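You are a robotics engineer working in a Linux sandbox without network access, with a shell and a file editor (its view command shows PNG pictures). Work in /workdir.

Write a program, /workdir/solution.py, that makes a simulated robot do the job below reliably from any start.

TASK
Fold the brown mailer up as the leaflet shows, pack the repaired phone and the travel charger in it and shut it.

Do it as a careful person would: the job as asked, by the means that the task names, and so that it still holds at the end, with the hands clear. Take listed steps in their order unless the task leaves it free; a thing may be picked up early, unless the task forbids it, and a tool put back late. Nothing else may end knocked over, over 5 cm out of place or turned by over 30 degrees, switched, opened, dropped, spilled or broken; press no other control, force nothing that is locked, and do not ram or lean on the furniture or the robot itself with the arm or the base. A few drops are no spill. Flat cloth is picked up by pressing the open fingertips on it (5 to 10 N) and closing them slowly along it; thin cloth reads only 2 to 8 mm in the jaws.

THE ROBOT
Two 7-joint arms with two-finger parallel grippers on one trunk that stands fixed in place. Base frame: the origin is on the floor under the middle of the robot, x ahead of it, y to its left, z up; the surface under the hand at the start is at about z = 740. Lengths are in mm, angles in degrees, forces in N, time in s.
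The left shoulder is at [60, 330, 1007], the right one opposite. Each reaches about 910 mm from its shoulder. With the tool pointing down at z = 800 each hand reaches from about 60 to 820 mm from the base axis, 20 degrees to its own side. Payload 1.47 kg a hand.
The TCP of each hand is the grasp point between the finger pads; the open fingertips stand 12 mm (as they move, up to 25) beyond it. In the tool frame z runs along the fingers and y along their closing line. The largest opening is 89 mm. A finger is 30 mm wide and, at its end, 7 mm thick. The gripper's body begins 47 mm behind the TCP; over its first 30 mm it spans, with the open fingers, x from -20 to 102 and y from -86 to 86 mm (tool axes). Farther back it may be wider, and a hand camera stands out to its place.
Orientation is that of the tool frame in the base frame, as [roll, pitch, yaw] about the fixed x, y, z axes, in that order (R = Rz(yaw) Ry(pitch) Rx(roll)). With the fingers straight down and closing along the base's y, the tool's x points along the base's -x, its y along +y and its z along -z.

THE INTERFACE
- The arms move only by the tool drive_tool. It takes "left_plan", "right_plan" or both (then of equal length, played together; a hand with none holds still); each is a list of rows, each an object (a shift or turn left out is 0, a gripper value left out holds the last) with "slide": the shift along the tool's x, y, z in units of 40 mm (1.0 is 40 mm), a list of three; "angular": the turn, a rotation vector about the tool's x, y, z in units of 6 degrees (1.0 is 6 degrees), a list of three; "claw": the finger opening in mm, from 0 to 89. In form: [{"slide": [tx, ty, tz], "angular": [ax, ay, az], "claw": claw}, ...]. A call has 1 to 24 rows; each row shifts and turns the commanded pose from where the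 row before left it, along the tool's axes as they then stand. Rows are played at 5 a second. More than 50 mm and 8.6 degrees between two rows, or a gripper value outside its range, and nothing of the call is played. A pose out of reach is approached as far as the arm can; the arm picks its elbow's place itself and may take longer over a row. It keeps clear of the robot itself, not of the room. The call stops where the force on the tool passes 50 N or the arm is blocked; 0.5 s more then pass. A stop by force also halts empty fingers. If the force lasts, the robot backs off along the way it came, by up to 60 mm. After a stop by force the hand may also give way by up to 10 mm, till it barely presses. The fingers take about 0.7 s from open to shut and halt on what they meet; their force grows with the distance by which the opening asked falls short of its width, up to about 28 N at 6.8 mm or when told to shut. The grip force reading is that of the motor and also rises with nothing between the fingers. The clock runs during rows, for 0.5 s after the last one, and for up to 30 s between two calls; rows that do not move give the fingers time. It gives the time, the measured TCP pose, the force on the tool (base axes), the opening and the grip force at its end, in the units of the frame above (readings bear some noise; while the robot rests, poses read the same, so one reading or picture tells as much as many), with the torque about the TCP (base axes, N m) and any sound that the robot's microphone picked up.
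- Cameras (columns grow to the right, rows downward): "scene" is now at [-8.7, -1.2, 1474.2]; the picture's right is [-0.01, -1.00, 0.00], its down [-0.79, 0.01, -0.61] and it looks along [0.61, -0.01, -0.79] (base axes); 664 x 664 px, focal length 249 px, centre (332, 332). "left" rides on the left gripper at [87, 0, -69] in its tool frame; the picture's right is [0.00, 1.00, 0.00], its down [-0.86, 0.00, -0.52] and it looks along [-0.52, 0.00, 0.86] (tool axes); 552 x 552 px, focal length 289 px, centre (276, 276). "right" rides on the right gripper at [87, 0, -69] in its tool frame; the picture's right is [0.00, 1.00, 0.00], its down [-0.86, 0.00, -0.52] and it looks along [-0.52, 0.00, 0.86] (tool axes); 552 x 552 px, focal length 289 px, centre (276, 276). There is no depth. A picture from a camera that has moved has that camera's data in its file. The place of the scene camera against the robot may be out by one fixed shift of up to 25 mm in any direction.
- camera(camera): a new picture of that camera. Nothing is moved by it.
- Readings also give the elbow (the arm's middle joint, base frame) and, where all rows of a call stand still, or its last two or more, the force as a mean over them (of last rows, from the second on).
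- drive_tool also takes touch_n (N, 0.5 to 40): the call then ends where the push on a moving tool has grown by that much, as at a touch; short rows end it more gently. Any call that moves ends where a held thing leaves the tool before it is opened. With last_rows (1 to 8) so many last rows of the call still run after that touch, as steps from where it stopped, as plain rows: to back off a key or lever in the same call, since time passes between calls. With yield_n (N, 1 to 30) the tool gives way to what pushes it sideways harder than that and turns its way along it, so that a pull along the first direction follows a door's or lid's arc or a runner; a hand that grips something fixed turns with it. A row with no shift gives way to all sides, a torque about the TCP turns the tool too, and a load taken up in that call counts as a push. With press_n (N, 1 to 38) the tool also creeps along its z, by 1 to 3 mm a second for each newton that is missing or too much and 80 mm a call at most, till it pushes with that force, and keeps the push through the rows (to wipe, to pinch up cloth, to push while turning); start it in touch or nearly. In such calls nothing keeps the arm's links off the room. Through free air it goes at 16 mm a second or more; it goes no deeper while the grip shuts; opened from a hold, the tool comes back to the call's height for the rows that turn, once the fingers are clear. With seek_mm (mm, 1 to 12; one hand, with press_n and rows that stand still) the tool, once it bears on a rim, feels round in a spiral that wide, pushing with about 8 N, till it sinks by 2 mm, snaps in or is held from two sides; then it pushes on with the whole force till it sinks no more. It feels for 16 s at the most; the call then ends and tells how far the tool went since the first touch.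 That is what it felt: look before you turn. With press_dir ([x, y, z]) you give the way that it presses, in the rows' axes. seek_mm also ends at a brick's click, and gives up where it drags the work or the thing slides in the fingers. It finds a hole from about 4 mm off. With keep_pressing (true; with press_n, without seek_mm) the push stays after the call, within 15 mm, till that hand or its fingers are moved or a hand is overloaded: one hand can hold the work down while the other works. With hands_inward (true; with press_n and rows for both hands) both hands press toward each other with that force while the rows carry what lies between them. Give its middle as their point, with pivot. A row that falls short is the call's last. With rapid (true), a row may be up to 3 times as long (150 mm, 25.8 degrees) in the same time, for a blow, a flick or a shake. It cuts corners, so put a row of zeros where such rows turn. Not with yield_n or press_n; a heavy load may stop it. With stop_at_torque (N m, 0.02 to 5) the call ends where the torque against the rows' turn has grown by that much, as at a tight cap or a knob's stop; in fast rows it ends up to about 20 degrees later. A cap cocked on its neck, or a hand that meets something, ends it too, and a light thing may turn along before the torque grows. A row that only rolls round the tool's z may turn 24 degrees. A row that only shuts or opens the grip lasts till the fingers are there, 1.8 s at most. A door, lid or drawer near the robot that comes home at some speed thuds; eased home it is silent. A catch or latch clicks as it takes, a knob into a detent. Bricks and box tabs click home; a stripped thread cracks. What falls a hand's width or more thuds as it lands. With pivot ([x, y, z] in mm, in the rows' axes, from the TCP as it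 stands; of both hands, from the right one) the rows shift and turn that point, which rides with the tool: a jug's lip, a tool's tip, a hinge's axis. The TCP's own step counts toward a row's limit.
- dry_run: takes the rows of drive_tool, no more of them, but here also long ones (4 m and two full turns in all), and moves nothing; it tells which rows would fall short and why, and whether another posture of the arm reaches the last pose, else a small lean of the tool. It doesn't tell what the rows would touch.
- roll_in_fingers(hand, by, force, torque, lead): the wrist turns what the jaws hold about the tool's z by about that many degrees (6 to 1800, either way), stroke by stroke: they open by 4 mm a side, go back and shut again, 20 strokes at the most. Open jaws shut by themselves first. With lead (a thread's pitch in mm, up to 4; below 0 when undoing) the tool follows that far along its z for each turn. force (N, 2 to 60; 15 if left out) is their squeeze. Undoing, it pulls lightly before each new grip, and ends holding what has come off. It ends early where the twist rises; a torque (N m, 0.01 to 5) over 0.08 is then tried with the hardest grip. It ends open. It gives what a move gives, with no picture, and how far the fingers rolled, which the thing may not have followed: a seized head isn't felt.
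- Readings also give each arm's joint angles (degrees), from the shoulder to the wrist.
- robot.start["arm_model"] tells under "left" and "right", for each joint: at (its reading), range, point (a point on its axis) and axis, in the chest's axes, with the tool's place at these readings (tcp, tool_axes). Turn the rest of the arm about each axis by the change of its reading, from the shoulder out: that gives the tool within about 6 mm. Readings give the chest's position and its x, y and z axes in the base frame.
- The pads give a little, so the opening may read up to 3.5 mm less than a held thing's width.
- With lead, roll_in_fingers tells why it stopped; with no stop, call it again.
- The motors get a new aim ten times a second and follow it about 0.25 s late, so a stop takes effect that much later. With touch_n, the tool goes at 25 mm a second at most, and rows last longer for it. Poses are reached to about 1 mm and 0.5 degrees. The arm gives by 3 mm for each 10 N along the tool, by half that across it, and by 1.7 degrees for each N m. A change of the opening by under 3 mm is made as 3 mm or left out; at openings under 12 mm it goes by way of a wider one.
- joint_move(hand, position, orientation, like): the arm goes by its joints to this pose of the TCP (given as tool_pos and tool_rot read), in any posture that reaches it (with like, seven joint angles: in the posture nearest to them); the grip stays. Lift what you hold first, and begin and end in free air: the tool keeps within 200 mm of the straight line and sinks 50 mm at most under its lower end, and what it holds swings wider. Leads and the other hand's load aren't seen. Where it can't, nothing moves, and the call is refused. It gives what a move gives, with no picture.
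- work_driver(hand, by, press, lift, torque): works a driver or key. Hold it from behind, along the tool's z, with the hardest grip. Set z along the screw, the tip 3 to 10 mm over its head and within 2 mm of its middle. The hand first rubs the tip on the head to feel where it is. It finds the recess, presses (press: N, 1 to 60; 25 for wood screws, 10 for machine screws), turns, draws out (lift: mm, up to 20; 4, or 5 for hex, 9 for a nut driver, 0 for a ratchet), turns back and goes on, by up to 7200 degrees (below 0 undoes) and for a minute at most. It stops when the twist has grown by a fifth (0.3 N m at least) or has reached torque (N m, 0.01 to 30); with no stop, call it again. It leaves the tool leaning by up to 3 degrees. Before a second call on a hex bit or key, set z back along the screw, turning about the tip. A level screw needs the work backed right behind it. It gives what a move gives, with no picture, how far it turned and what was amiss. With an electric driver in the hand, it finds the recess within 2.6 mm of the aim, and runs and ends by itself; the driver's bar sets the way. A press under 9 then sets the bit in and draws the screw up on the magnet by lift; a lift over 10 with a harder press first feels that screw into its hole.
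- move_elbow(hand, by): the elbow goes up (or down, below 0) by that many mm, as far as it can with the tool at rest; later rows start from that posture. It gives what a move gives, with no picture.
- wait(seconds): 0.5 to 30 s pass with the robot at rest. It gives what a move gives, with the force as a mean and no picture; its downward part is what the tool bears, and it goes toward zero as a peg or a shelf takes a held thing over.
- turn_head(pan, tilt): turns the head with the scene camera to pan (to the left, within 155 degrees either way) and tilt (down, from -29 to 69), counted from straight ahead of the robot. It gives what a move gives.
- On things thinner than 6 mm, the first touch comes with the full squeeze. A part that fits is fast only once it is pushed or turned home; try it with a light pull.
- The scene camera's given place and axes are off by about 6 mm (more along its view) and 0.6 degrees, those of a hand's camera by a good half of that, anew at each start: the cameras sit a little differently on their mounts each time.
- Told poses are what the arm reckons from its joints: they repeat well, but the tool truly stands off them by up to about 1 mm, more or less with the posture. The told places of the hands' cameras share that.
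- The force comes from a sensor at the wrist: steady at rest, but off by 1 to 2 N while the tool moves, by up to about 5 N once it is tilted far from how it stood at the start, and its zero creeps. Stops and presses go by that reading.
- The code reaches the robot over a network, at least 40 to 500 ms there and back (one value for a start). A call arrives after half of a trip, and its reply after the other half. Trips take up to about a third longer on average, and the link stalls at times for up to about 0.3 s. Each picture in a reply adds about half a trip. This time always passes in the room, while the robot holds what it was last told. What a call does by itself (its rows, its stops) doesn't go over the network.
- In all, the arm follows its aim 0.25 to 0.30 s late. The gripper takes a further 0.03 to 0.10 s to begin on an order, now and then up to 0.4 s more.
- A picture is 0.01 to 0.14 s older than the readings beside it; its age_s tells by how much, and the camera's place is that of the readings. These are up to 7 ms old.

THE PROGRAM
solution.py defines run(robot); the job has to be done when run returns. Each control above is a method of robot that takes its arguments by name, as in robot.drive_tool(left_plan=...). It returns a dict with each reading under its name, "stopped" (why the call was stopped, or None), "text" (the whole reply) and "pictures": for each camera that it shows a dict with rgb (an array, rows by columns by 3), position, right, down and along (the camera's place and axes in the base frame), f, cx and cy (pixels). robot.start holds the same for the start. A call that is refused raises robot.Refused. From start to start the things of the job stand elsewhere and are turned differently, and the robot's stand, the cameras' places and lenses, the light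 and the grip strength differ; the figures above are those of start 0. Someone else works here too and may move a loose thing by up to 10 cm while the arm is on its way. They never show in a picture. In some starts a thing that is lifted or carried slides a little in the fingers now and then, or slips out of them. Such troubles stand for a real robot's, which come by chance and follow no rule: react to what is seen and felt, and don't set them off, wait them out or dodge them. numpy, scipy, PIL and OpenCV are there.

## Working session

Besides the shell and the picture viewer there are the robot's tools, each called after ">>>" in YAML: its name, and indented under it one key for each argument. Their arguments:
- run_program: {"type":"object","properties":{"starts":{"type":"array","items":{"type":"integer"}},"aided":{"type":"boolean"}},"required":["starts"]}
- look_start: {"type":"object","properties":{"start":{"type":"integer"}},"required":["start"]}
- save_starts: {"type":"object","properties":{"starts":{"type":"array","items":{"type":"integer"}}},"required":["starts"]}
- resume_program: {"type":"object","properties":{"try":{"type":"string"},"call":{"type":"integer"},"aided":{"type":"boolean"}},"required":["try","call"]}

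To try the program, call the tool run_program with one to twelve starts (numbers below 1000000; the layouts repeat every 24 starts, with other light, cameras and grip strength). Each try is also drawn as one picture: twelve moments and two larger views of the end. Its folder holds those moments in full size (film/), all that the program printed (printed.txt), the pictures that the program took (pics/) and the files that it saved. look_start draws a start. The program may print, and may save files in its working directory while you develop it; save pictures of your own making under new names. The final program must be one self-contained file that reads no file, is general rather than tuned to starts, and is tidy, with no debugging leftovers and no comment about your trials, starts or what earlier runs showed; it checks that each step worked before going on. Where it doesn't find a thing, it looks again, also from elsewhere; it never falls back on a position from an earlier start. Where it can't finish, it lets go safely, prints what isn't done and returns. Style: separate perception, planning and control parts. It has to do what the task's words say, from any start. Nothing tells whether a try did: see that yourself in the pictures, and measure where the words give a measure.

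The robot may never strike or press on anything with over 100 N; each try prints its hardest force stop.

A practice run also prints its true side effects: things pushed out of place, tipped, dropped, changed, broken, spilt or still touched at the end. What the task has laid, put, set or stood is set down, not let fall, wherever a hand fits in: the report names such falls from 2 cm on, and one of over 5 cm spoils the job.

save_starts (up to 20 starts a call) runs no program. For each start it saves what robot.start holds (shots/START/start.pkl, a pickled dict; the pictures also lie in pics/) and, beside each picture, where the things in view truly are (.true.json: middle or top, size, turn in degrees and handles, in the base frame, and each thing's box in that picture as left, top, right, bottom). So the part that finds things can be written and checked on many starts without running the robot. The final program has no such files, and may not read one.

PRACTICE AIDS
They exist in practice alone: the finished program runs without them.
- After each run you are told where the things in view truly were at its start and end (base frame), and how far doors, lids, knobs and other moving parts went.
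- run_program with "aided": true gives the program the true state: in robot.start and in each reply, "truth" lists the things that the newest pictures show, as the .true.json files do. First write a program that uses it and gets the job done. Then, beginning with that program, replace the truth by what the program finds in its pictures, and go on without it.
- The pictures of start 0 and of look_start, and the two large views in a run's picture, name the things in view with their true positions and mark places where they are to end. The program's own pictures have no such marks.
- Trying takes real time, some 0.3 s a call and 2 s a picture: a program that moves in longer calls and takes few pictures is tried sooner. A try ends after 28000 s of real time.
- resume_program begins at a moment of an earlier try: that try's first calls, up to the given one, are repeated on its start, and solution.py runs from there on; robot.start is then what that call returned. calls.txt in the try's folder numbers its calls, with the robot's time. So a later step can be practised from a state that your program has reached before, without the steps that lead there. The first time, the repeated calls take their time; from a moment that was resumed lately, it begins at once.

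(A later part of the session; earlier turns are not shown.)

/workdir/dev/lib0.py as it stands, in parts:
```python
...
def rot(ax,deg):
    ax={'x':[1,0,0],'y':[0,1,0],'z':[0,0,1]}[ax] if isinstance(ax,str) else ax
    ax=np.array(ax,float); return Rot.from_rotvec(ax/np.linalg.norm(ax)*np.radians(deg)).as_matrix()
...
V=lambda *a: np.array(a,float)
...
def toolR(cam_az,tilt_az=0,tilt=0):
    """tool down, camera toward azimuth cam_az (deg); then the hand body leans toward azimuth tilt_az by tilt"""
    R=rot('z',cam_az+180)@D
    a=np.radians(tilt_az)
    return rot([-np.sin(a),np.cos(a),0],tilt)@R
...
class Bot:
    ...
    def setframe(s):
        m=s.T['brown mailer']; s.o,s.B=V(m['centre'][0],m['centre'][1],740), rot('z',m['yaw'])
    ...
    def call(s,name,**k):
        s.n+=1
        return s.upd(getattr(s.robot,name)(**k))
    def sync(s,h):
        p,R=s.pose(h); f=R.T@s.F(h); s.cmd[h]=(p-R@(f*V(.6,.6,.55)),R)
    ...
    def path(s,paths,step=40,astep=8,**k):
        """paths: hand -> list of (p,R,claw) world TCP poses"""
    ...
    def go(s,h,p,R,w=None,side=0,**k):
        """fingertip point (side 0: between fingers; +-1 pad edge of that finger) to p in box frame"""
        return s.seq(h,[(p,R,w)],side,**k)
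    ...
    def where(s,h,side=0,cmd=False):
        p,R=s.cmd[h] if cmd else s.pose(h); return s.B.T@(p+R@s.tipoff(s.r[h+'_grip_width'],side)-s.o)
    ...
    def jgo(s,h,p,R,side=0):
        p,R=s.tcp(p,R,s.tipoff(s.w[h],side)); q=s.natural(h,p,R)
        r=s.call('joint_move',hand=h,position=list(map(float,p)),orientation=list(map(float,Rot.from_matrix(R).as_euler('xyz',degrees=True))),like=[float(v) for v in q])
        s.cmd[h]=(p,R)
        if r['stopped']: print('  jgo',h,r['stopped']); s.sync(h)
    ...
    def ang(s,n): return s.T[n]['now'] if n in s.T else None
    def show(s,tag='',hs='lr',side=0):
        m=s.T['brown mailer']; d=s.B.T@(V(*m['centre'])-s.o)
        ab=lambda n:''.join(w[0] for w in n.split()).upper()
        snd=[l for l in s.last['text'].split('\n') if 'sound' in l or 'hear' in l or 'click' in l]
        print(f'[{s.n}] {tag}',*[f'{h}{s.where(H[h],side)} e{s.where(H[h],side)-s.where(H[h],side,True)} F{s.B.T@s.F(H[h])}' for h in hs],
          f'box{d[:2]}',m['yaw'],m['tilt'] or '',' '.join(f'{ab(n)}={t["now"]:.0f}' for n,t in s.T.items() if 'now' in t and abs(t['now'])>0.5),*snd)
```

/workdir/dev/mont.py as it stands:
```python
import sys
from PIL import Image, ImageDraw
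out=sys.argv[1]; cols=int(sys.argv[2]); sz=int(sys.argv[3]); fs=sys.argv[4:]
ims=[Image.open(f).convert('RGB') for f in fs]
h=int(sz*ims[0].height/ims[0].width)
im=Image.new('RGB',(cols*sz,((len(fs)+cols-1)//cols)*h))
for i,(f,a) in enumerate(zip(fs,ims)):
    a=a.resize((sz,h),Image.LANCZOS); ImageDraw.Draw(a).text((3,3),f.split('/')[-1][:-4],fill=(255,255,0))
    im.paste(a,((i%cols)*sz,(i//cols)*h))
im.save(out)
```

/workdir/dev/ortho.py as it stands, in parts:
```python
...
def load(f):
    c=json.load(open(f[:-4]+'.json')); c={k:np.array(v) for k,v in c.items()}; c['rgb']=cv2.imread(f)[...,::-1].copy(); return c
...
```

```bash
cd /workdir; cat > solution.py <<'E'
import sys; sys.path.insert(0,'/workdir/dev')
from lib0 import *
def run(robot):
    b=Bot(robot); X=-45
    RR=toolR(0,-90,15); sd=1
    RL=toolR(150,150,42)
    b.jgo('right',(X+60,-150,200),RR,sd); b.jgo('left',(X,-30,100),RL); 
    b.go('left',(X+6,-40,20),RL,0)
    b.go('left',(X+6,-40,0),RL,touch_n=2,step=4); b.call('drive_tool',left_plan=[{}]*5,press_n=30,keep_pressing=True,press_dir=list(RL.T@V(0,0,-1))); b.sync('left'); b.show('press','l'); b.setframe()
    for tilt,dz in ((15,-1.5),(25,-1.5),(8,-1.5)):
        RR=toolR(0,-90,tilt); b.setframe()
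        b.go('right',(X,-125,60),RR,25,sd)
        b.go('right',(X,-125,8),RR,25,sd)
        b.go('right',(X,-123,-3),RR,None,sd,touch_n=2,step=2); b.show(f'touch {tilt}','r',sd)
        z0=b.where('right',sd)[2]; z=z0+dz
        for y in (-123,-113,-108):
            b.go('right',(X,y,z),RR,None,sd,step=3)
        b.show(f'edge{y}','r',sd)
        r=60.5
        def arc(a): t=np.radians(a); return (X,y+r*(1-np.cos(t)),z+r*np.sin(t))
        for a in (5,8,10,12,15,18):
            b.go('right',arc(a),RR,None,sd,step=3); b.show(f'a{a}','r',sd)
        if b.ang('front wall')>5:
            for a in (24,30,40,50):
                b.go('right',arc(a),RR,None,sd,step=3); b.show(f'a{a}','r',sd)
            b.go('right',V(*arc(50))+V(0,-20,0),RR,None,sd,step=10); b.show('off','r',sd)
            b.call('wait',seconds=10); b.show('w10','')
            break
E
```

```text
(no output)
```

>>> run_program:
  starts: [9]
  aided: true

```text
start 9: the program ran to its end; ended at 71 s after 47 calls; force stops 0; side effects: mailer is still touched; picture: runs/016_start9/film.png
truly, at the start (base frame, mm): brown mailer middle [566.0, 38.0, 741.0], turned -69.0 degrees; repaired phone middle [728.0, -282.0, 748.0], turned 112.0 degrees; brown mailer inside top [569.0, 40.0, 743.0], turned -69.0 degrees; travel charger middle [763.0, -177.0, 750.0], turned -32.0 degrees; brown mailer left front ear middle [443.0, 120.0, 741.0], turned to -0.0 degrees (shut 90.0, open 0.0); brown mailer left wall top middle [508.0, 191.0, 741.0], turned to 0.0 degrees (shut 90.0, open 0.0); brown mailer left inner wall middle [496.0, 222.0, 741.0], turned to 0.0 degrees (shut 90.0, open 0.0); brown mailer left outer wall middle [520.0, 159.0, 741.0], turned to -0.0 degrees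 (shut 90.0, open 0.0); brown mailer front wall middle [485.0, 8.0, 741.0], turned to 0.0 degrees (shut 90.0, open 0.0); brown mailer left back ear middle [603.0, 181.0, 741.0], turned to 0.0 degrees (shut 90.0, open 0.0); brown mailer right front ear middle [528.0, -104.0, 741.0], turned to -0.0 degrees (shut 90.0, open 0.0); brown mailer back wall middle [647.0, 69.0, 741.0], turned to -0.0 degrees (shut 90.0, open 0.0); brown mailer left lid wing middle [688.0, 202.0, 741.0], turned to 0.0 degrees (shut 90.0, open 0.0); brown mailer right inner wall middle [635.0, -145.0, 741.0], turned to 0.0 degrees (shut 90.0, open 0.0); brown mailer right wall top middle [624.0, -114.0, 741.0], turned to 0.0 degrees (shut 90.0, open 0.0); brown mailer lid middle [727.0, 100.0, 741.0], turned to -0.0 degrees (shut 90.0, open 0.0)
truly, at the end (base frame, mm): brown mailer middle [573.0, 39.0, 741.0], turned -69.0 degrees; repaired phone middle [728.0, -282.0, 748.0], turned 112.0 degrees; brown mailer inside top [577.0, 40.0, 743.0], turned -69.0 degrees; travel charger middle [763.0, -177.0, 750.0], turned -32.0 degrees; brown mailer front wall middle [492.0, 8.0, 742.0], turned to 0.1 degrees (shut 90.0, open 0.0); brown mailer left outer wall middle [527.0, 159.0, 742.0], turned to 0.0 degrees (shut 90.0, open 0.0); brown mailer left front ear middle [450.0, 120.0, 742.0], turned to 0.1 degrees (shut 90.0, open 0.0); brown mailer left wall top middle [514.0, 191.0, 742.0], turned to -0.0 degrees (shut 90.0, open 0.0); brown mailer back wall middle [654.0, 70.0, 742.0], turned to 0.0 degrees (shut 90.0, open 0.0); brown mailer left back ear middle [610.0, 182.0, 742.0], turned to 0.0 degrees (shut 90.0, open 0.0); brown mailer left inner wall middle [502.0, 222.0, 742.0], turned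 to -0.0 degrees (shut 90.0, open 0.0); brown mailer right front ear middle [536.0, -104.0, 742.0], turned to 0.0 degrees (shut 90.0, open 0.0); brown mailer right outer wall middle [619.0, -81.0, 742.0], turned to 0.1 degrees (shut 90.0, open 0.0); brown mailer right back ear middle [696.0, -42.0, 742.0], turned to 0.0 degrees (shut 90.0, open 0.0); brown mailer lid middle [734.0, 101.0, 742.0], turned to -0.0 degrees (shut 90.0, open 0.0); brown mailer left lid wing middle [695.0, 203.0, 742.0], turned to 0.0 degrees (shut 90.0, open 0.0)
truly, parts that move: brown mailer left front ear turns from 90 (shut) to 0 (open) degrees: -0 at the start, -0 to 0.1 on the way, 0.1 at the end; brown mailer left wall top turns from 90 (shut) to 0 (open) degrees: 0 at the start, 0 to 0 on the way, -0 at the end; brown mailer left inner wall turns from 90 (shut) to 0 (open) degrees: 0 at the start, 0 to 0 on the way, -0 at the end; brown mailer left outer wall turns from 90 (shut) to 0 (open) degrees: -0 at the start, -0 to -0 on the way, 0 at the end; brown mailer front wall turns from 90 (shut) to 0 (open) degrees: 0 at the start, 0 to 11.4 on the way, 0.1 at the end; brown mailer left back ear turns from 90 (shut) to 0 (open) degrees: 0 at the start, 0 to 0 on the way, 0 at the end; brown mailer right front ear turns from 90 (shut) to 0 (open) degrees: -0 at the start, -0 to -0 on the way, 0 at the end; brown mailer back wall turns from 90 (shut) to 0 (open) degrees: -0 at the start, -0 to -0 on the way, 0 at the end
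8    2.1] e[ 0.5 -4.3 -3.4] F[-0.2 -5.6 -0.3] box[0.1 3.2] -69.0  
[13] a8 r[ -44.3 -112.2    5.8] e[ 0.7 -4.1 -2.9] F[-0.9 -5.6 -1.2] box[0.5 4.1] -69.0  FW=4
[14] a10 r[ -44.2 -112.     6.6] e[ 0.8 -4.2 -4.2] F[ 0.3 -6.2 -1.4] box[0.5 4.1] -69.0  FW=5
[15] a12 r[ -44.3 -111.7    8.7] e[ 0.7 -4.3 -4.1] F[-0.  -6.2 -1.4] box[0.5 4.1] -69.0  FW=7
[16] a15 r[ -44.1 -111.3   11.4] e[ 0.9 -4.6 -4.5] F[-0.1 -6.1 -2.1] box[0.5 4.1] -69.0  FW=9
[17] a18 r[ -44.4 -105.4   18.6] e[ 0.6 -0.5 -0.4] F[-0.1 -0.3  0.1] box[0.5 4.1] -69.0  
[20] touch 25 r[ -44.9 -124.3    2.8] e[-0.1 -0.2 -0. ] F[-0.1 -0.3  0. ] box[0. 0.] -69.0  
[23] edge-108 r[ -46.  -109.6    4.3] e[-1.  -1.3  3.1] F[ 0.3 -6.3  9.8] box[ 0.9 -0.4] -69.0  
[24] a5 r[ -45.  -107.8    5.5] e[-0.  -0.1 -1.1] F[-0.2 -0.5  0. ] box[ 0.9 -0.4] -69.0  
[25] a8 r[ -45.5 -107.2    8.7] e[-0.5  0.2 -1. ] F[-0.2 -0.2 -0.2] box[ 0.9 -0.4] -69.0  
[26] a10 r[ -45.3 -107.1   10.3] e[-0.3 -0.1 -1.5] F[-0.3 -0.2  0. ] box[ 0.9 -0.4] -69.0  
[27] a12 r[ -46.2 -106.4   13. ] e[-1.2  0.3 -0.9] F[-0.  -0.3  0. ] box[ 0.9 -0.4] -69.0  
[28] a15 r[ -45.7 -106.3   15.7] e[-0.7 -0.4 -1.3] F[-0.2 -0.3  0. ] box[ 0.9 -0.4] -69.0  
[29] a18 r[ -45.6 -105.4   19. ] e[-0.6 -0.4 -1. ] F[ 0.1 -0.5 -0.1] box[ 0.9 -0.4] -69.0  
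[32] touch 8 r[ -45.7 -124.1    0.9] e[-0.1 -0.1  0.1] F[-0.2 -0.2  0.2] box[0. 0.] -69.0  
[35] edge-108 r[ -45.4 -115.8    0.8] e[-0.4 -6.4  1.5] F[  1.1 -12.1   7.2] box[0. 0.] -69.0  
[36] a5 r[ -45.5 -114.5    1.6] e[-0.5 -5.6 -2.9] F[-0.3 -8.4 -0.3] box[-0.2  2.2] -69.0  FW=1
[37] a8 r[ -45.4 -114.     4.6] e[-0.4 -5.7 -3.1] F[-0.2 -7.7 -0.9] box[-0.2  2.2] -69.0  FW=3
[38] a10 r[ -45.2 -114.1    5.9] e[-0.2 -6.1 -3.9] F[-0.3 -7.3 -1.1] box[-0.2  2.2] -69.0  FW=5
[39] a12 r[ -45.2 -113.6    7.7] e[-0.2 -5.8 -4.2] F[ 0.3 -8.9 -1. ] box[-0.2  2.2] -69.0  FW=6
[40] a15 r[ -45.2 -113.2   10.4] e[-0.2 -6.1 -4.6] F[ 0.3 -9.  -1.6] box[-0.2  2.2] -69.0  FW=9
[41] a18 r[ -45.2 -112.8   13.2] e[-0.2 -6.6 -4.9] F[ 0.2 -8.7 -2.1] box[-0.2  2.2] -69.0  FW=11
[42] a24 r[ -44.7 -102.4   24.1] e[0.3 0.3 0.1] F[-0.1  0.   0.1] box[0.1 3.2] -69.0  
[43] a30 r[-45.3 -99.6  29.3] e[-0.3  0.2 -0.4] F[-0.2 -0.2  0. ] box[0.1 3.2] -69.0  
[44] a40 r[-45.3 -93.1  37.8] e[-0.3  0.7 -0.4] F[-0.2 -0.2 -0.1] box[0.1 3.2] -69.0  
[45] a50 r[-45.4 -86.   45.1] e[-0.4  0.3 -0.6] F[-0.  -0.1  0. ] box[0.1 3.2] -69.0  
[46] off r[ -45.  -105.6   44.8] e[ 0.   0.8 -0.9] F[0.  0.1 0.4] box[0.1 3.2] -69.0  
[47] w10 box[0.1 3.2] -69.0
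```

```bash
cd /workdir; ls runs/015_start9/pics | grep png | tr '\n' ' '; f=$(ls runs/015_start9/pics/*right.png | sed -n 2p); cat ${f%.png}.json; python3 - <<E
import sys; sys.path.insert(0,'dev')
from lib0 import *
c=json.load(open('${f%.png}.json')); B=rot('z',-69); print(); np.set_printoptions(precision=3); print(B.T@V(*c['right']))
E
python3 dev/mont.py dev/a.png 2 500 $(ls runs/015_start9/pics/*right.png | sed -n 2,3p)
```

```text
000_left.png 000_right.png 000_scene.png 011_right.png 021_right.png 031_right.png {"position": [591.2, -92.5, 823.7], "right": [-0.7835, -0.2963, 0.5462], "down": [-0.0418, 0.9021, 0.4295], "along": [-0.62, 0.3138, -0.7191], "f": 289.4, "cx": 276.0, "cy": 276.0, "age_s": 0.048}
[-0.004 -0.838  0.546]
```

View /workdir/dev/a.png

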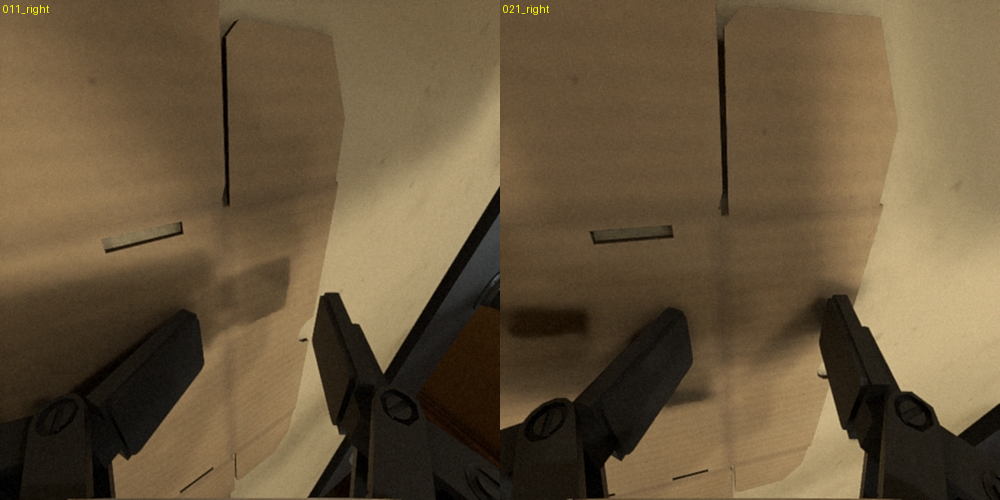

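```bash
cd /workdir; cat > solution.py <<'E'
import sys; sys.path.insert(0,'/workdir/dev')
from lib0 import *
def run(robot):
    b=Bot(robot); X=-45
    RR=toolR(0,-90,8); sd=1
    RL=toolR(150,150,42)
    b.jgo('right',(X+60,-150,200),RR,sd); b.jgo('left',(X,-30,100),RL); 
    b.go('left',(X+6,-35,20),RL,0)
    b.go('left',(X+6,-35,0),RL,touch_n=2,step=4); b.call('drive_tool',left_plan=[{}]*5,press_n=30,keep_pressing=True,press_dir=list(RL.T@V(0,0,-1))); b.sync('left'); b.setframe()
    b.go('right',(X,-125,60),RR,30,sd)
    b.go('right',(X,-125,8),RR,None,sd)
    b.go('right',(X,-123,-3),RR,None,sd,touch_n=2,step=2)
    z0=b.where('right',sd)[2]; z=z0-2
    for y in (-123,-113,-108,-104,-100,-97,-94):
        b.go('right',(X,y,z),RR,None,sd,step=3)
        if b.F('right')@b.B[:,1]<-19: break
    b.show(f'edge{y}','r',sd)
    p=b.where('right',sd); hy=p[1]+60.5; pre=y-p[1]
    def M():
        F=-b.B.T@b.F('right'); t=np.radians(b.ang('front wall')); return f'M={60*(F[2]*np.cos(t)+F[1]*np.sin(t)):.0f} rad={F[1]*np.cos(t)-F[2]*np.sin(t):.1f}'
    def arc(a): t=np.radians(a); return (X,hy+pre-60.5*np.cos(t),z+60.5*np.sin(t)-pre*np.sin(t)*0.6)
    for a in (8,14,20,26,32,38,44,50,56,62):
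        b.go('right',arc(a),RR,None,sd,step=3); b.show(f'a{a} '+M(),'r',sd)
        if a>10 and b.ang('front wall')<a-30: break
    b.go('right',V(*arc(a))+V(0,-20,40),RR,None,sd,step=10); b.show('off','r',sd)
    b.call('wait',seconds=10); b.show('w10','')
E
```

```text
(no output)
```

>>> run_program:
  starts: [9]
  aided: true

```text
start 9: the program ran to its end; ended at 43 s after 22 calls; force stops 0; side effects: mailer is still touched; picture: runs/017_start9/film.png
truly, at the start (base frame, mm): brown mailer middle [566.0, 38.0, 741.0], turned -69.0 degrees; repaired phone middle [728.0, -282.0, 748.0], turned 112.0 degrees; brown mailer inside top [569.0, 40.0, 743.0], turned -69.0 degrees; travel charger middle [763.0, -177.0, 750.0], turned -32.0 degrees; brown mailer left front ear middle [443.0, 120.0, 741.0], turned to -0.0 degrees (shut 90.0, open 0.0); brown mailer left wall top middle [508.0, 191.0, 741.0], turned to 0.0 degrees (shut 90.0, open 0.0); brown mailer left inner wall middle [496.0, 222.0, 741.0], turned to 0.0 degrees (shut 90.0, open 0.0); brown mailer left outer wall middle [520.0, 159.0, 741.0], turned to -0.0 degrees (shut 90.0, open 0.0); brown mailer front wall middle [485.0, 8.0, 741.0], turned to 0.0 degrees (shut 90.0, open 0.0); brown mailer left back ear middle [603.0, 181.0, 741.0], turned to 0.0 degrees (shut 90.0, open 0.0); brown mailer right front ear middle [528.0, -104.0, 741.0], turned to -0.0 degrees (shut 90.0, open 0.0); brown mailer back wall middle [647.0, 69.0, 741.0], turned to -0.0 degrees (shut 90.0, open 0.0); brown mailer left lid wing middle [688.0, 202.0, 741.0], turned to 0.0 degrees (shut 90.0, open 0.0); brown mailer right inner wall middle [635.0, -145.0, 741.0], turned to 0.0 degrees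 (shut 90.0, open 0.0); brown mailer right wall top middle [624.0, -114.0, 741.0], turned to 0.0 degrees (shut 90.0, open 0.0); brown mailer lid middle [727.0, 100.0, 741.0], turned to -0.0 degrees (shut 90.0, open 0.0)
truly, at the end (base frame, mm): brown mailer middle [578.0, 41.0, 741.0], turned -69.0 degrees; repaired phone middle [728.0, -282.0, 748.0], turned 112.0 degrees; brown mailer inside top [582.0, 43.0, 743.0], turned -69.0 degrees; travel charger middle [763.0, -177.0, 750.0], turned -32.0 degrees; brown mailer front wall middle [497.0, 11.0, 742.0], turned to 0.1 degrees (shut 90.0, open 0.0); brown mailer left outer wall middle [533.0, 162.0, 742.0], turned to 0.0 degrees (shut 90.0, open 0.0); brown mailer left front ear middle [456.0, 123.0, 742.0], turned to 0.0 degrees (shut 90.0, open 0.0); brown mailer left wall top middle [521.0, 194.0, 742.0], turned to -0.0 degrees (shut 90.0, open 0.0); brown mailer back wall middle [660.0, 72.0, 742.0], turned to 0.0 degrees (shut 90.0, open 0.0); brown mailer left back ear middle [616.0, 184.0, 742.0], turned to 0.0 degrees (shut 90.0, open 0.0); brown mailer left inner wall middle [509.0, 225.0, 742.0], turned to -0.0 degrees (shut 90.0, open 0.0); brown mailer right front ear middle [540.0, -101.0, 742.0], turned to 0.0 degrees (shut 90.0, open 0.0); brown mailer right outer wall middle [624.0, -79.0, 742.0], turned to 0.2 degrees (shut 90.0, open 0.0); brown mailer right back ear middle [701.0, -41.0, 742.0], turned to 0.0 degrees (shut 90.0, open 0.0); brown mailer lid middle [740.0, 102.0, 742.0], turned to -0.0 degrees (shut 90.0, open 0.0); brown mailer left lid wing middle [701.0, 205.0, 742.0], turned to 0.0 degrees (shut 90.0, open 0.0)
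truly, parts that move: brown mailer left front ear turns from 90 (shut) to 0 (open) degrees: -0 at the start, -0 to -0 on the way, 0 at the end; brown mailer left wall top turns from 90 (shut) to 0 (open) degrees: 0 at the start, 0 to 0 on the way, -0 at the end; brown mailer left inner wall turns from 90 (shut) to 0 (open) degrees: 0 at the start, 0 to 0 on the way, -0 at the end; brown mailer left outer wall turns from 90 (shut) to 0 (open) degrees: -0 at the start, -0 to -0 on the way, 0 at the end; brown mailer front wall turns from 90 (shut) to 0 (open) degrees: 0 at the start, 0 to 4.6 on the way, 0.1 at the end; brown mailer left back ear turns from 90 (shut) to 0 (open) degrees: 0 at the start, 0 to 0 on the way, 0 at the end; brown mailer right front ear turns from 90 (shut) to 0 (open) degrees: -0 at the start, -0 to -0 on the way, 0 at the end; brown mailer back wall turns from 90 (shut) to 0 (open) degrees: -0 at the start, -0 to -0 on the way, 0 at the end
[15] edge-94 r[ -45.8 -106.3    0.7] e[-0.8 -9.8  1.5] F[  3.4 -20.4  13.4] box[0.4 9.5] -69.0  
[16] a8 M=11 rad=13.0 r[ -45.4 -104.5    1.4] e[-0.4 -9.5 -5.2] F[  0.7 -13.   -0.1] box[ 1.1 11.3] -69.0  
[17] a14 M=97 rad=13.8 r[ -45.6 -104.4    5.8] e[ -0.6 -10.4  -6.3] F[  0.2 -13.9  -0.5] box[ 1.1 11.3] -69.0  FW=5
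[18] a20 M=-6 rad=0.0 r[-45.  -90.2  17.1] e[-0.   0.1 -0.3] F[0.  0.  0.1] box[ 0.6 12.6] -69.0  
[19] a26 M=12 rad=0.1 r[-44.6 -87.2  22.3] e[ 0.4  0.7 -0.3] F[-0.  -0.1 -0.2] box[ 0.6 12.6] -69.0  
[20] a32 M=0 rad=0.2 r[-45.3 -83.7  27.6] e[-0.3  1.1  0.2] F[-0.3 -0.2  0. ] box[ 0.6 12.6] -69.0  
[21] off r[ -45.  -104.2   67.5] e[-0.   0.6  0.1] F[-0.1  0.  -0.1] box[ 0.6 12.6] -69.0  
[22] w10 box[ 1.5 12.3] -69.0
```

```bash
cd /workdir; cat > solution.py <<'E'
import sys; sys.path.insert(0,'/workdir/dev')
from lib0 import *
def run(robot):
    b=Bot(robot); Y=-80; N='right front ear'
    RR=toolR(90,0,5); sd=1; print(RR[:,1])
    RL=toolR(180,180,20)
    b.jgo('right',(200,Y,150),RR,sd); b.jgo('left',(40,Y,100),RL); 
    b.go('left',(55,Y,20),RL,0)
    b.go('left',(55,Y,0),RL,touch_n=2,step=4); b.call('drive_tool',left_plan=[{}]*5,press_n=25,keep_pressing=True,press_dir=list(RL.T@V(0,0,-1))); b.sync('left'); b.setframe()
    for lim in (7,10,5):
        b.setframe()
        b.go('right',(155,Y,60),RR,40,sd)
        b.go('right',(155,Y,8),RR,None,sd)
        b.go('right',(153,Y,-3),RR,None,sd,touch_n=2,step=2)
        z0=b.where('right',sd)[2]; z=z0-1.5
        for x in (153,145,142,140,138,136,134,132):
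            b.go('right',(x,Y,z),RR,None,sd,step=3)
            if b.F('right')@b.B[:,0]>lim+2: break
        b.show(f'edge{x}','r',sd)
        p=b.where('right',sd); r=52; hx=p[0]-r; pre=p[0]-x
        def M():
            F=-b.B.T@b.F('right'); t=np.radians(b.ang(N) or 0); return f'M={r*(F[2]*np.cos(t)-F[0]*np.sin(t)):.0f} rad={-F[0]*np.cos(t)-F[2]*np.sin(t):.1f}'
        def arc(a): t=np.radians(a); return (hx+(r-pre)*np.cos(t),Y,z+(r-pre)*np.sin(t))
        for a in (8,16,24,32,40,50,60,70,80):
            b.go('right',arc(a),RR,None,sd,step=3); b.show(f'a{a} '+M(),'r',sd)
            if a>10 and b.ang(N)<a-22: break
        b.go('right',V(*arc(a))+V(25,0,10),RR,None,sd,step=10); b.show('off','r',sd)
        b.call('wait',seconds=10); b.show('w10','')
        if b.ang(N)>5: break
E
```

```text
(no output)
```

>>> run_program:
  starts: [9]
  aided: true

```text
start 9: the program ran to its end; ended at 43 s after 23 calls; force stops 0; side effects: mailer front is still touched; picture: runs/018_start9/film.png
truly, at the start (base frame, mm): brown mailer middle [566.0, 38.0, 741.0], turned -69.0 degrees; repaired phone middle [728.0, -282.0, 748.0], turned 112.0 degrees; brown mailer inside top [569.0, 40.0, 743.0], turned -69.0 degrees; travel charger middle [763.0, -177.0, 750.0], turned -32.0 degrees; brown mailer left front ear middle [443.0, 120.0, 741.0], turned to -0.0 degrees (shut 90.0, open 0.0); brown mailer left wall top middle [508.0, 191.0, 741.0], turned to 0.0 degrees (shut 90.0, open 0.0); brown mailer left inner wall middle [496.0, 222.0, 741.0], turned to 0.0 degrees (shut 90.0, open 0.0); brown mailer left outer wall middle [520.0, 159.0, 741.0], turned to -0.0 degrees (shut 90.0, open 0.0); brown mailer front wall middle [485.0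, 8.0, 741.0], turned to 0.0 degrees (shut 90.0, open 0.0); brown mailer left back ear middle [603.0, 181.0, 741.0], turned to 0.0 degrees (shut 90.0, open 0.0); brown mailer right front ear middle [528.0, -104.0, 741.0], turned to -0.0 degrees (shut 90.0, open 0.0); brown mailer back wall middle [647.0, 69.0, 741.0], turned to -0.0 degrees (shut 90.0, open 0.0); brown mailer left lid wing middle [688.0, 202.0, 741.0], turned to 0.0 degrees (shut 90.0, open 0.0); brown mailer right inner wall middle [635.0, -145.0, 741.0], turned to 0.0 degrees (shut 90.0, open 0.0); brown mailer right wall top middle [624.0, -114.0, 741.0], turned to 0.0 degrees (shut 90.0, open 0.0); brown mailer lid middle [727.0, 100.0, 741.0], turned to -0.0 degrees (shut 90.0, open 0.0)
truly, at the end (base frame, mm): brown mailer middle [569.0, 39.0, 742.0], turned -71.0 degrees; repaired phone middle [728.0, -282.0, 748.0], turned 112.0 degrees; brown mailer inside top [573.0, 40.0, 743.0], turned -71.0 degrees; travel charger middle [763.0, -177.0, 750.0], turned -32.0 degrees; brown mailer right front ear middle [528.0, -102.0, 747.0], turned to 12.2 degrees (shut 90.0, open 0.0); brown mailer front wall middle [487.0, 10.0, 741.0], turned to 0.0 degrees (shut 90.0, open 0.0); brown mailer right outer wall middle [612.0, -83.0, 742.0], turned to 0.0 degrees (shut 90.0, open 0.0); brown mailer right wall top middle [623.0, -114.0, 742.0], turned to -0.0 degrees (shut 90.0, open 0.0); brown mailer right inner wall middle [634.0, -146.0, 742.0], turned to -0.0 degrees (shut 90.0, open 0.0); brown mailer left front ear middle [448.0, 124.0, 742.0], turned to 0.0 degrees (shut 90.0, open 0.0); brown mailer back wall middle [651.0, 68.0, 742.0], turned to -0.0 degrees (shut 90.0, open 0.0); brown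 mailer right back ear middle [690.0, -45.0, 742.0], turned to 0.0 degrees (shut 90.0, open 0.0); brown mailer left outer wall middle [526.0, 161.0, 742.0], turned to 0.0 degrees (shut 90.0, open 0.0); brown mailer left wall top middle [515.0, 193.0, 742.0], turned to -0.0 degrees (shut 90.0, open 0.0); brown mailer left back ear middle [610.0, 181.0, 742.0], turned to 0.0 degrees (shut 90.0, open 0.0); brown mailer lid middle [731.0, 97.0, 741.0], turned to 0.0 degrees (shut 90.0, open 0.0)
truly, parts that move: brown mailer left front ear turns from 90 (shut) to 0 (open) degrees: -0 at the start, -0 to -0 on the way, 0 at the end; brown mailer left wall top turns from 90 (shut) to 0 (open) degrees: 0 at the start, 0 to 0 on the way, -0 at the end; brown mailer left inner wall turns from 90 (shut) to 0 (open) degrees: 0 at the start, 0 to 0 on the way, -0 at the end; brown mailer left outer wall turns from 90 (shut) to 0 (open) degrees: -0 at the start, -0 to -0 on the way, 0 at the end; brown mailer front wall turns from 90 (shut) to 0 (open) degrees: 0 at the start, 0 to 0 on the way, 0 at the end; brown mailer left back ear turns from 90 (shut) to 0 (open) degrees: 0 at the start, 0 to 0 on the way, 0 at the end; brown mailer right front ear turns from 90 (shut) to 0 (open) degrees: -0 at the start, -0 to 32.1 on the way, 12.2 at the end; brown mailer back wall turns from 90 (shut) to 0 (open) degrees: -0 at the start, -0 to -0 on the way, -0 at the end
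[ 1.  -0.  -0.1]
[14] edge136 r[147.1 -80.7   0.7] e[ 9.7 -0.7  1.4] F[11.2 -0.9  0.1] box[0. 0.] -69.0  
[15] a8 M=19 rad=11.3 r[146.6 -80.6   5.8] e[ 9.6 -0.6  0.8] F[11.3 -0.9  0.8] box[0. 0.] -69.0  RFE=6
[16] a16 M=52 rad=11.0 r[145.4 -80.6  12.3] e[ 9.6 -0.6  1.7] F[11.  -1.5  1.5] box[0. 0.] -69.0  RFE=13
[17] a24 M=42 rad=11.6 r[143.5 -80.7  18.2] e[ 9.6 -0.7  2.2] F[11.2 -2.5  3.2] box[0. 0.] -69.0  RFE=20
[18] a32 M=64 rad=12.6 r[141.2 -80.6  23.8] e[ 9.8 -0.6  2.7] F[11.8 -2.5  4.5] box[0. 0.] -69.0  RFE=26
[19] a40 M=332 rad=12.3 r[139.5 -80.5  26.3] e[11.8 -0.5  0.7] F[13.8 -1.1  0.6] box[0. 0.] -69.0  RFE=30
[20] a50 M=739 rad=12.1 r[138.  -80.7  28.3] e[15.8 -0.7 -2.3] F[17.8  3.1 -5.6] box[0.4 0.9] -69.0  RFE=32
[21] a60 M=1022 rad=10.8 r[133.6 -82.2  29.1] e[18.  -2.2 -5.4] F[ 19.6   3.9 -10.9] box[-2.4  2. ] -70.0  RFE=32
[22] off r[143.  -84.3  37.2] e[ 3.4 -4.3 -7.3] F[  4.2   1.9 -11.3] box[-1.5  1.7] -71.0  RFE=12
[23] w10 box[-1.5  1.7] -71.0  RFE=12
```

```bash
cd /workdir; ls; ls dev; cat dev/lib0.py; cat dev/kin.py; cat solution.py
```

```text
dev
pics
runs
shots
solution.py
start0
__pycache__
a.png
geo.py
kin.py
lib0.py
m0.png
m1.png
m2.png
m3.png
mont.py
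ortho.py
summ.py
import numpy as np, time, json
from scipy.spatial.transform import Rotation as Rot
from kin import Arm
np.set_printoptions(precision=1,suppress=True,linewidth=200)
def rot(ax,deg):
    ax={'x':[1,0,0],'y':[0,1,0],'z':[0,0,1]}[ax] if isinstance(ax,str) else ax
    ax=np.array(ax,float); return Rot.from_rotvec(ax/np.linalg.norm(ax)*np.radians(deg)).as_matrix()
D=np.diag([-1.,1,-1])
V=lambda *a: np.array(a,float)
def tipz(w):
    y=w/2+26.0-35.0
    return 59.1+np.sqrt(55.0**2-y*y)+61-149.8
def toolR(cam_az,tilt_az=0,tilt=0):
    """tool down, camera toward azimuth cam_az (deg); then the hand body leans toward azimuth tilt_az by tilt"""
    R=rot('z',cam_az+180)@D
    a=np.radians(tilt_az)
    return rot([-np.sin(a),np.cos(a),0],tilt)@R
H={'l':'left','r':'right'}
class Bot:
    def __init__(s,robot):
        s.robot=robot; s.r=robot.start; s.T={}; s.upd(robot.start); s.n=0
        s.cmd={h:s.pose(h) for h in H.values()}; s.w={h:s.r[h+'_grip_width'] for h in H.values()}
        import pickle; s.model=pickle.load(open('/workdir/shots/0/start.pkl','rb'))
        s.setframe()
    def setframe(s):
        m=s.T['brown mailer']; s.o,s.B=V(m['centre'][0],m['centre'][1],740), rot('z',m['yaw'])
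    def upd(s,r):
        if 'left_tool_pos' in r: s.r=r
        for t in r.get('truth',[]) or []: s.T[t['name'].replace('brown mailer ','')]=t
        s.last=r
        return r
    def pose(s,h): return np.array(s.r[h+'_tool_pos']), Rot.from_euler('xyz',s.r[h+'_tool_rot'],degrees=True).as_matrix()
    def F(s,h): return np.array(s.r[h+'_contact_force'])
    def call(s,name,**k):
        s.n+=1
        return s.upd(getattr(s.robot,name)(**k))
    def sync(s,h):
        p,R=s.pose(h); f=R.T@s.F(h); s.cmd[h]=(p-R@(f*V(.6,.6,.55)),R)
    def rows(s,p0,R0,p,R,n,claw=None):
        rv=Rot.from_matrix(R0.T@R).as_rotvec(); rows=[];Rc=R0
        for i in range(n):
            rows.append({'slide':[float(v) for v in Rc.T@(p-p0)/n/40],'angular':[float(v) for v in np.degrees(rv)/n/6]})
            if claw is not None: rows[-1]['claw']=float(claw)
            Rc=Rc@Rot.from_rotvec(rv/n).as_matrix()
        return rows
    def tcp(s,p,R,off=(0,0,0)):
        R=s.B@R; return s.o+s.B@np.array(p,float)-R@np.array(off,float),R
    def path(s,paths,step=40,astep=8,**k):
        """paths: hand -> list of (p,R,claw) world TCP poses"""
        hs=list(paths); plans={h:[] for h in hs}; cur={h:s.cmd[h] for h in hs}
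        for i in range(len(paths[hs[0]])):
            n=1
            for h in hs:
                p,R,c=paths[h][i]; p0,R0=cur[h]
                a=np.degrees(np.linalg.norm(Rot.from_matrix(R0.T@R).as_rotvec()))
                n=int(max(n,np.ceil(np.linalg.norm(p-p0)/step),np.ceil(a/astep)))
            for h in hs:
                p,R,c=paths[h][i]; plans[h]+=s.rows(*cur[h],p,R,n,c); cur[h]=(p,R)
                if c is not None: s.w[h]=c
        for i in range(0,len(plans[hs[0]]),24):
            r=s.call('drive_tool',**{h+'_plan':plans[h][i:i+24] for h in hs},**k)
            short=[l for l in r['text'].split('\n') if 'out of reach' in l]
            if short: print('  SHORT',short[0][:220])
            if r['stopped'] or short:
                if r['stopped'] and 'as was asked' not in r['stopped']: print('  STOP',hs,r['stopped'][:150])
                for h in hs: s.sync(h)
                return False
        s.cmd.update(cur)
        if 'press_n' in k:
            for h in hs: s.sync(h)
        return True
    def tipoff(s,w,side=0,dy=0,dz=0,dx=0): return V(dx,side*(w/2+dy),tipz(w)+dz)
    def go(s,h,p,R,w=None,side=0,**k):
        """fingertip point (side 0: between fingers; +-1 pad edge of that finger) to p in box frame"""
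        return s.seq(h,[(p,R,w)],side,**k)
    def seq(s,h,wps,side=0,**k):
        return s.path({h:s.conv(h,wps,side)},**k)
    def conv(s,h,wps,side=0):
        out=[]; w=s.w[h]
        for a in wps:
            c=a[2] if len(a)>2 else None
            if c is not None: w=c
            out.append((*s.tcp(a[0],a[1],s.tipoff(w,side)),c))
        return out
    def where(s,h,side=0,cmd=False):
        p,R=s.cmd[h] if cmd else s.pose(h); return s.B.T@(p+R@s.tipoff(s.r[h+'_grip_width'],side)-s.o)
    def press(s,h,n,rows=5):
        s.call('drive_tool',**{h+'_plan':[{}]*rows},press_n=n,keep_pressing=True); s.sync(h)
    def natural(s,h,p,R):
        arm=Arm(s.model,h); sg=-1 if h=='left' else 1
        sh=arm.pt[0]; w=p-R[:,2]*200; az=np.arctan2(*(w-sh)[1::-1]); best=None
        for q7 in (-2,0,2):
          for q5 in (0,-1,1):
            q,ok=arm.ik(p,R,np.array([sg*az,0.3,0,1.8,q5,1.0,q7]))
            if ok:
                c=abs(q[2])+0.3*abs(q[6])+0.3*abs(q[4])
                if best is None or c<best[0]: best=(c,q)
        return None if best is None else np.degrees(best[1])
    def jgo(s,h,p,R,side=0):
        p,R=s.tcp(p,R,s.tipoff(s.w[h],side)); q=s.natural(h,p,R)
        r=s.call('joint_move',hand=h,position=list(map(float,p)),orientation=list(map(float,Rot.from_matrix(R).as_euler('xyz',degrees=True))),like=[float(v) for v in q])
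        s.cmd[h]=(p,R)
        if r['stopped']: print('  jgo',h,r['stopped']); s.sync(h)
    def cam(s,c): return s.call('camera',camera=c)['pictures'][c]
    def ang(s,n): return s.T[n]['now'] if n in s.T else None
    def show(s,tag='',hs='lr',side=0):
        m=s.T['brown mailer']; d=s.B.T@(V(*m['centre'])-s.o)
        ab=lambda n:''.join(w[0] for w in n.split()).upper()
        snd=[l for l in s.last['text'].split('\n') if 'sound' in l or 'hear' in l or 'click' in l]
        print(f'[{s.n}] {tag}',*[f'{h}{s.where(H[h],side)} e{s.where(H[h],side)-s.where(H[h],side,True)} F{s.B.T@s.F(H[h])}' for h in hs],
          f'box{d[:2]}',m['yaw'],m['tilt'] or '',' '.join(f'{ab(n)}={t["now"]:.0f}' for n,t in s.T.items() if 'now' in t and abs(t['now'])>0.5),*snd)
import numpy as np, pickle
from scipy.spatial.transform import Rotation as Rot
def rodr(a,t):
    K=np.array([[0,-a[2],a[1]],[a[2],0,-a[0]],[-a[1],a[0],0]]); return np.eye(3)+np.sin(t)*K+(1-np.cos(t))*K@K
class Arm:
    def __init__(s,start,h):
        m=start['arm_model'][h]; c=np.array(start['chest position'])
        s.at=np.radians(m['at']); s.lo,s.hi=np.radians(m['range']).T
        s.pt=np.array(m['point'])+c; s.ax=np.array(m['axis']); s.ax/=np.linalg.norm(s.ax,axis=1)[:,None]
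        s.tcp=np.array(m['tcp'])+c; s.R=np.array(m['tool_axes']).T
    def fk(s,q):
        R=np.eye(3); t=np.zeros(3); P=[];A=[]
        for i in range(7):
            P.append(R@s.pt[i]+t); A.append(R@s.ax[i])
            Ri=rodr(s.ax[i],q[i]-s.at[i]); t=t+R@(s.pt[i]-Ri@s.pt[i]); R=R@Ri
        return R@s.tcp+t,R@s.R,np.array(P),np.array(A)
    def ik(s,p,Rg,q,it=100,margin=3):
        q=q.copy(); m=np.radians(margin)
        for _ in range(it):
            x,R,P,A=s.fk(q)
            e=np.r_[(p-x)/200,Rot.from_matrix(Rg@R.T).as_rotvec()]
            if np.linalg.norm(e)<1e-3: return q,True
            J=np.r_[np.cross(A,x-P).T/200,A.T]
            dq=J.T@np.linalg.solve(J@J.T+0.003*np.eye(6),e)
            dq*=min(1,0.3/np.abs(dq).max())
            q=np.clip(q+dq,s.lo+m,s.hi-m)
        return q,False
if __name__=='__main__':
    from lib0 import V,rot,D
    d=pickle.load(open('/workdir/shots/0/start.pkl','rb'))
    for h in('left','right'):
        a=Arm(d,h); print(h,a.fk(np.zeros(7)))
    a=Arm(d,'left')
    for tilt in (-30,-15,0,15,30,45,60,80):
        for r in np.arange(900,400,-10):
            q,ok=a.ik(V(60+r,330,770),rot('y',-tilt)@D,np.radians([0,30,0,90,0,60,-170.]))
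            if ok: print(tilt,r,np.degrees(q)); break
import sys; sys.path.insert(0,'/workdir/dev')
from lib0 import *
def run(robot):
    b=Bot(robot); Y=-80; N='right front ear'
    RR=toolR(90,0,5); sd=1; print(RR[:,1])
    RL=toolR(180,180,20)
    b.jgo('right',(200,Y,150),RR,sd); b.jgo('left',(40,Y,100),RL); 
    b.go('left',(55,Y,20),RL,0)
    b.go('left',(55,Y,0),RL,touch_n=2,step=4); b.call('drive_tool',left_plan=[{}]*5,press_n=25,keep_pressing=True,press_dir=list(RL.T@V(0,0,-1))); b.sync('left'); b.setframe()
    for lim in (7,10,5):
        b.setframe()
        b.go('right',(155,Y,60),RR,40,sd)
        b.go('right',(155,Y,8),RR,None,sd)
        b.go('right',(153,Y,-3),RR,None,sd,touch_n=2,step=2)
        z0=b.where('right',sd)[2]; z=z0-1.5
        for x in (153,145,142,140,138,136,134,132):
            b.go('right',(x,Y,z),RR,None,sd,step=3)
            if b.F('right')@b.B[:,0]>lim+2: break
        b.show(f'edge{x}','r',sd)
        p=b.where('right',sd); r=52; hx=p[0]-r; pre=p[0]-x
        def M():
            F=-b.B.T@b.F('right'); t=np.radians(b.ang(N) or 0); return f'M={r*(F[2]*np.cos(t)-F[0]*np.sin(t)):.0f} rad={-F[0]*np.cos(t)-F[2]*np.sin(t):.1f}'
        def arc(a): t=np.radians(a); return (hx+(r-pre)*np.cos(t),Y,z+(r-pre)*np.sin(t))
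        for a in (8,16,24,32,40,50,60,70,80):
            b.go('right',arc(a),RR,None,sd,step=3); b.show(f'a{a} '+M(),'r',sd)
            if a>10 and b.ang(N)<a-22: break
        b.go('right',V(*arc(a))+V(25,0,10),RR,None,sd,step=10); b.show('off','r',sd)
        b.call('wait',seconds=10); b.show('w10','')
        if b.ang(N)>5: break
```

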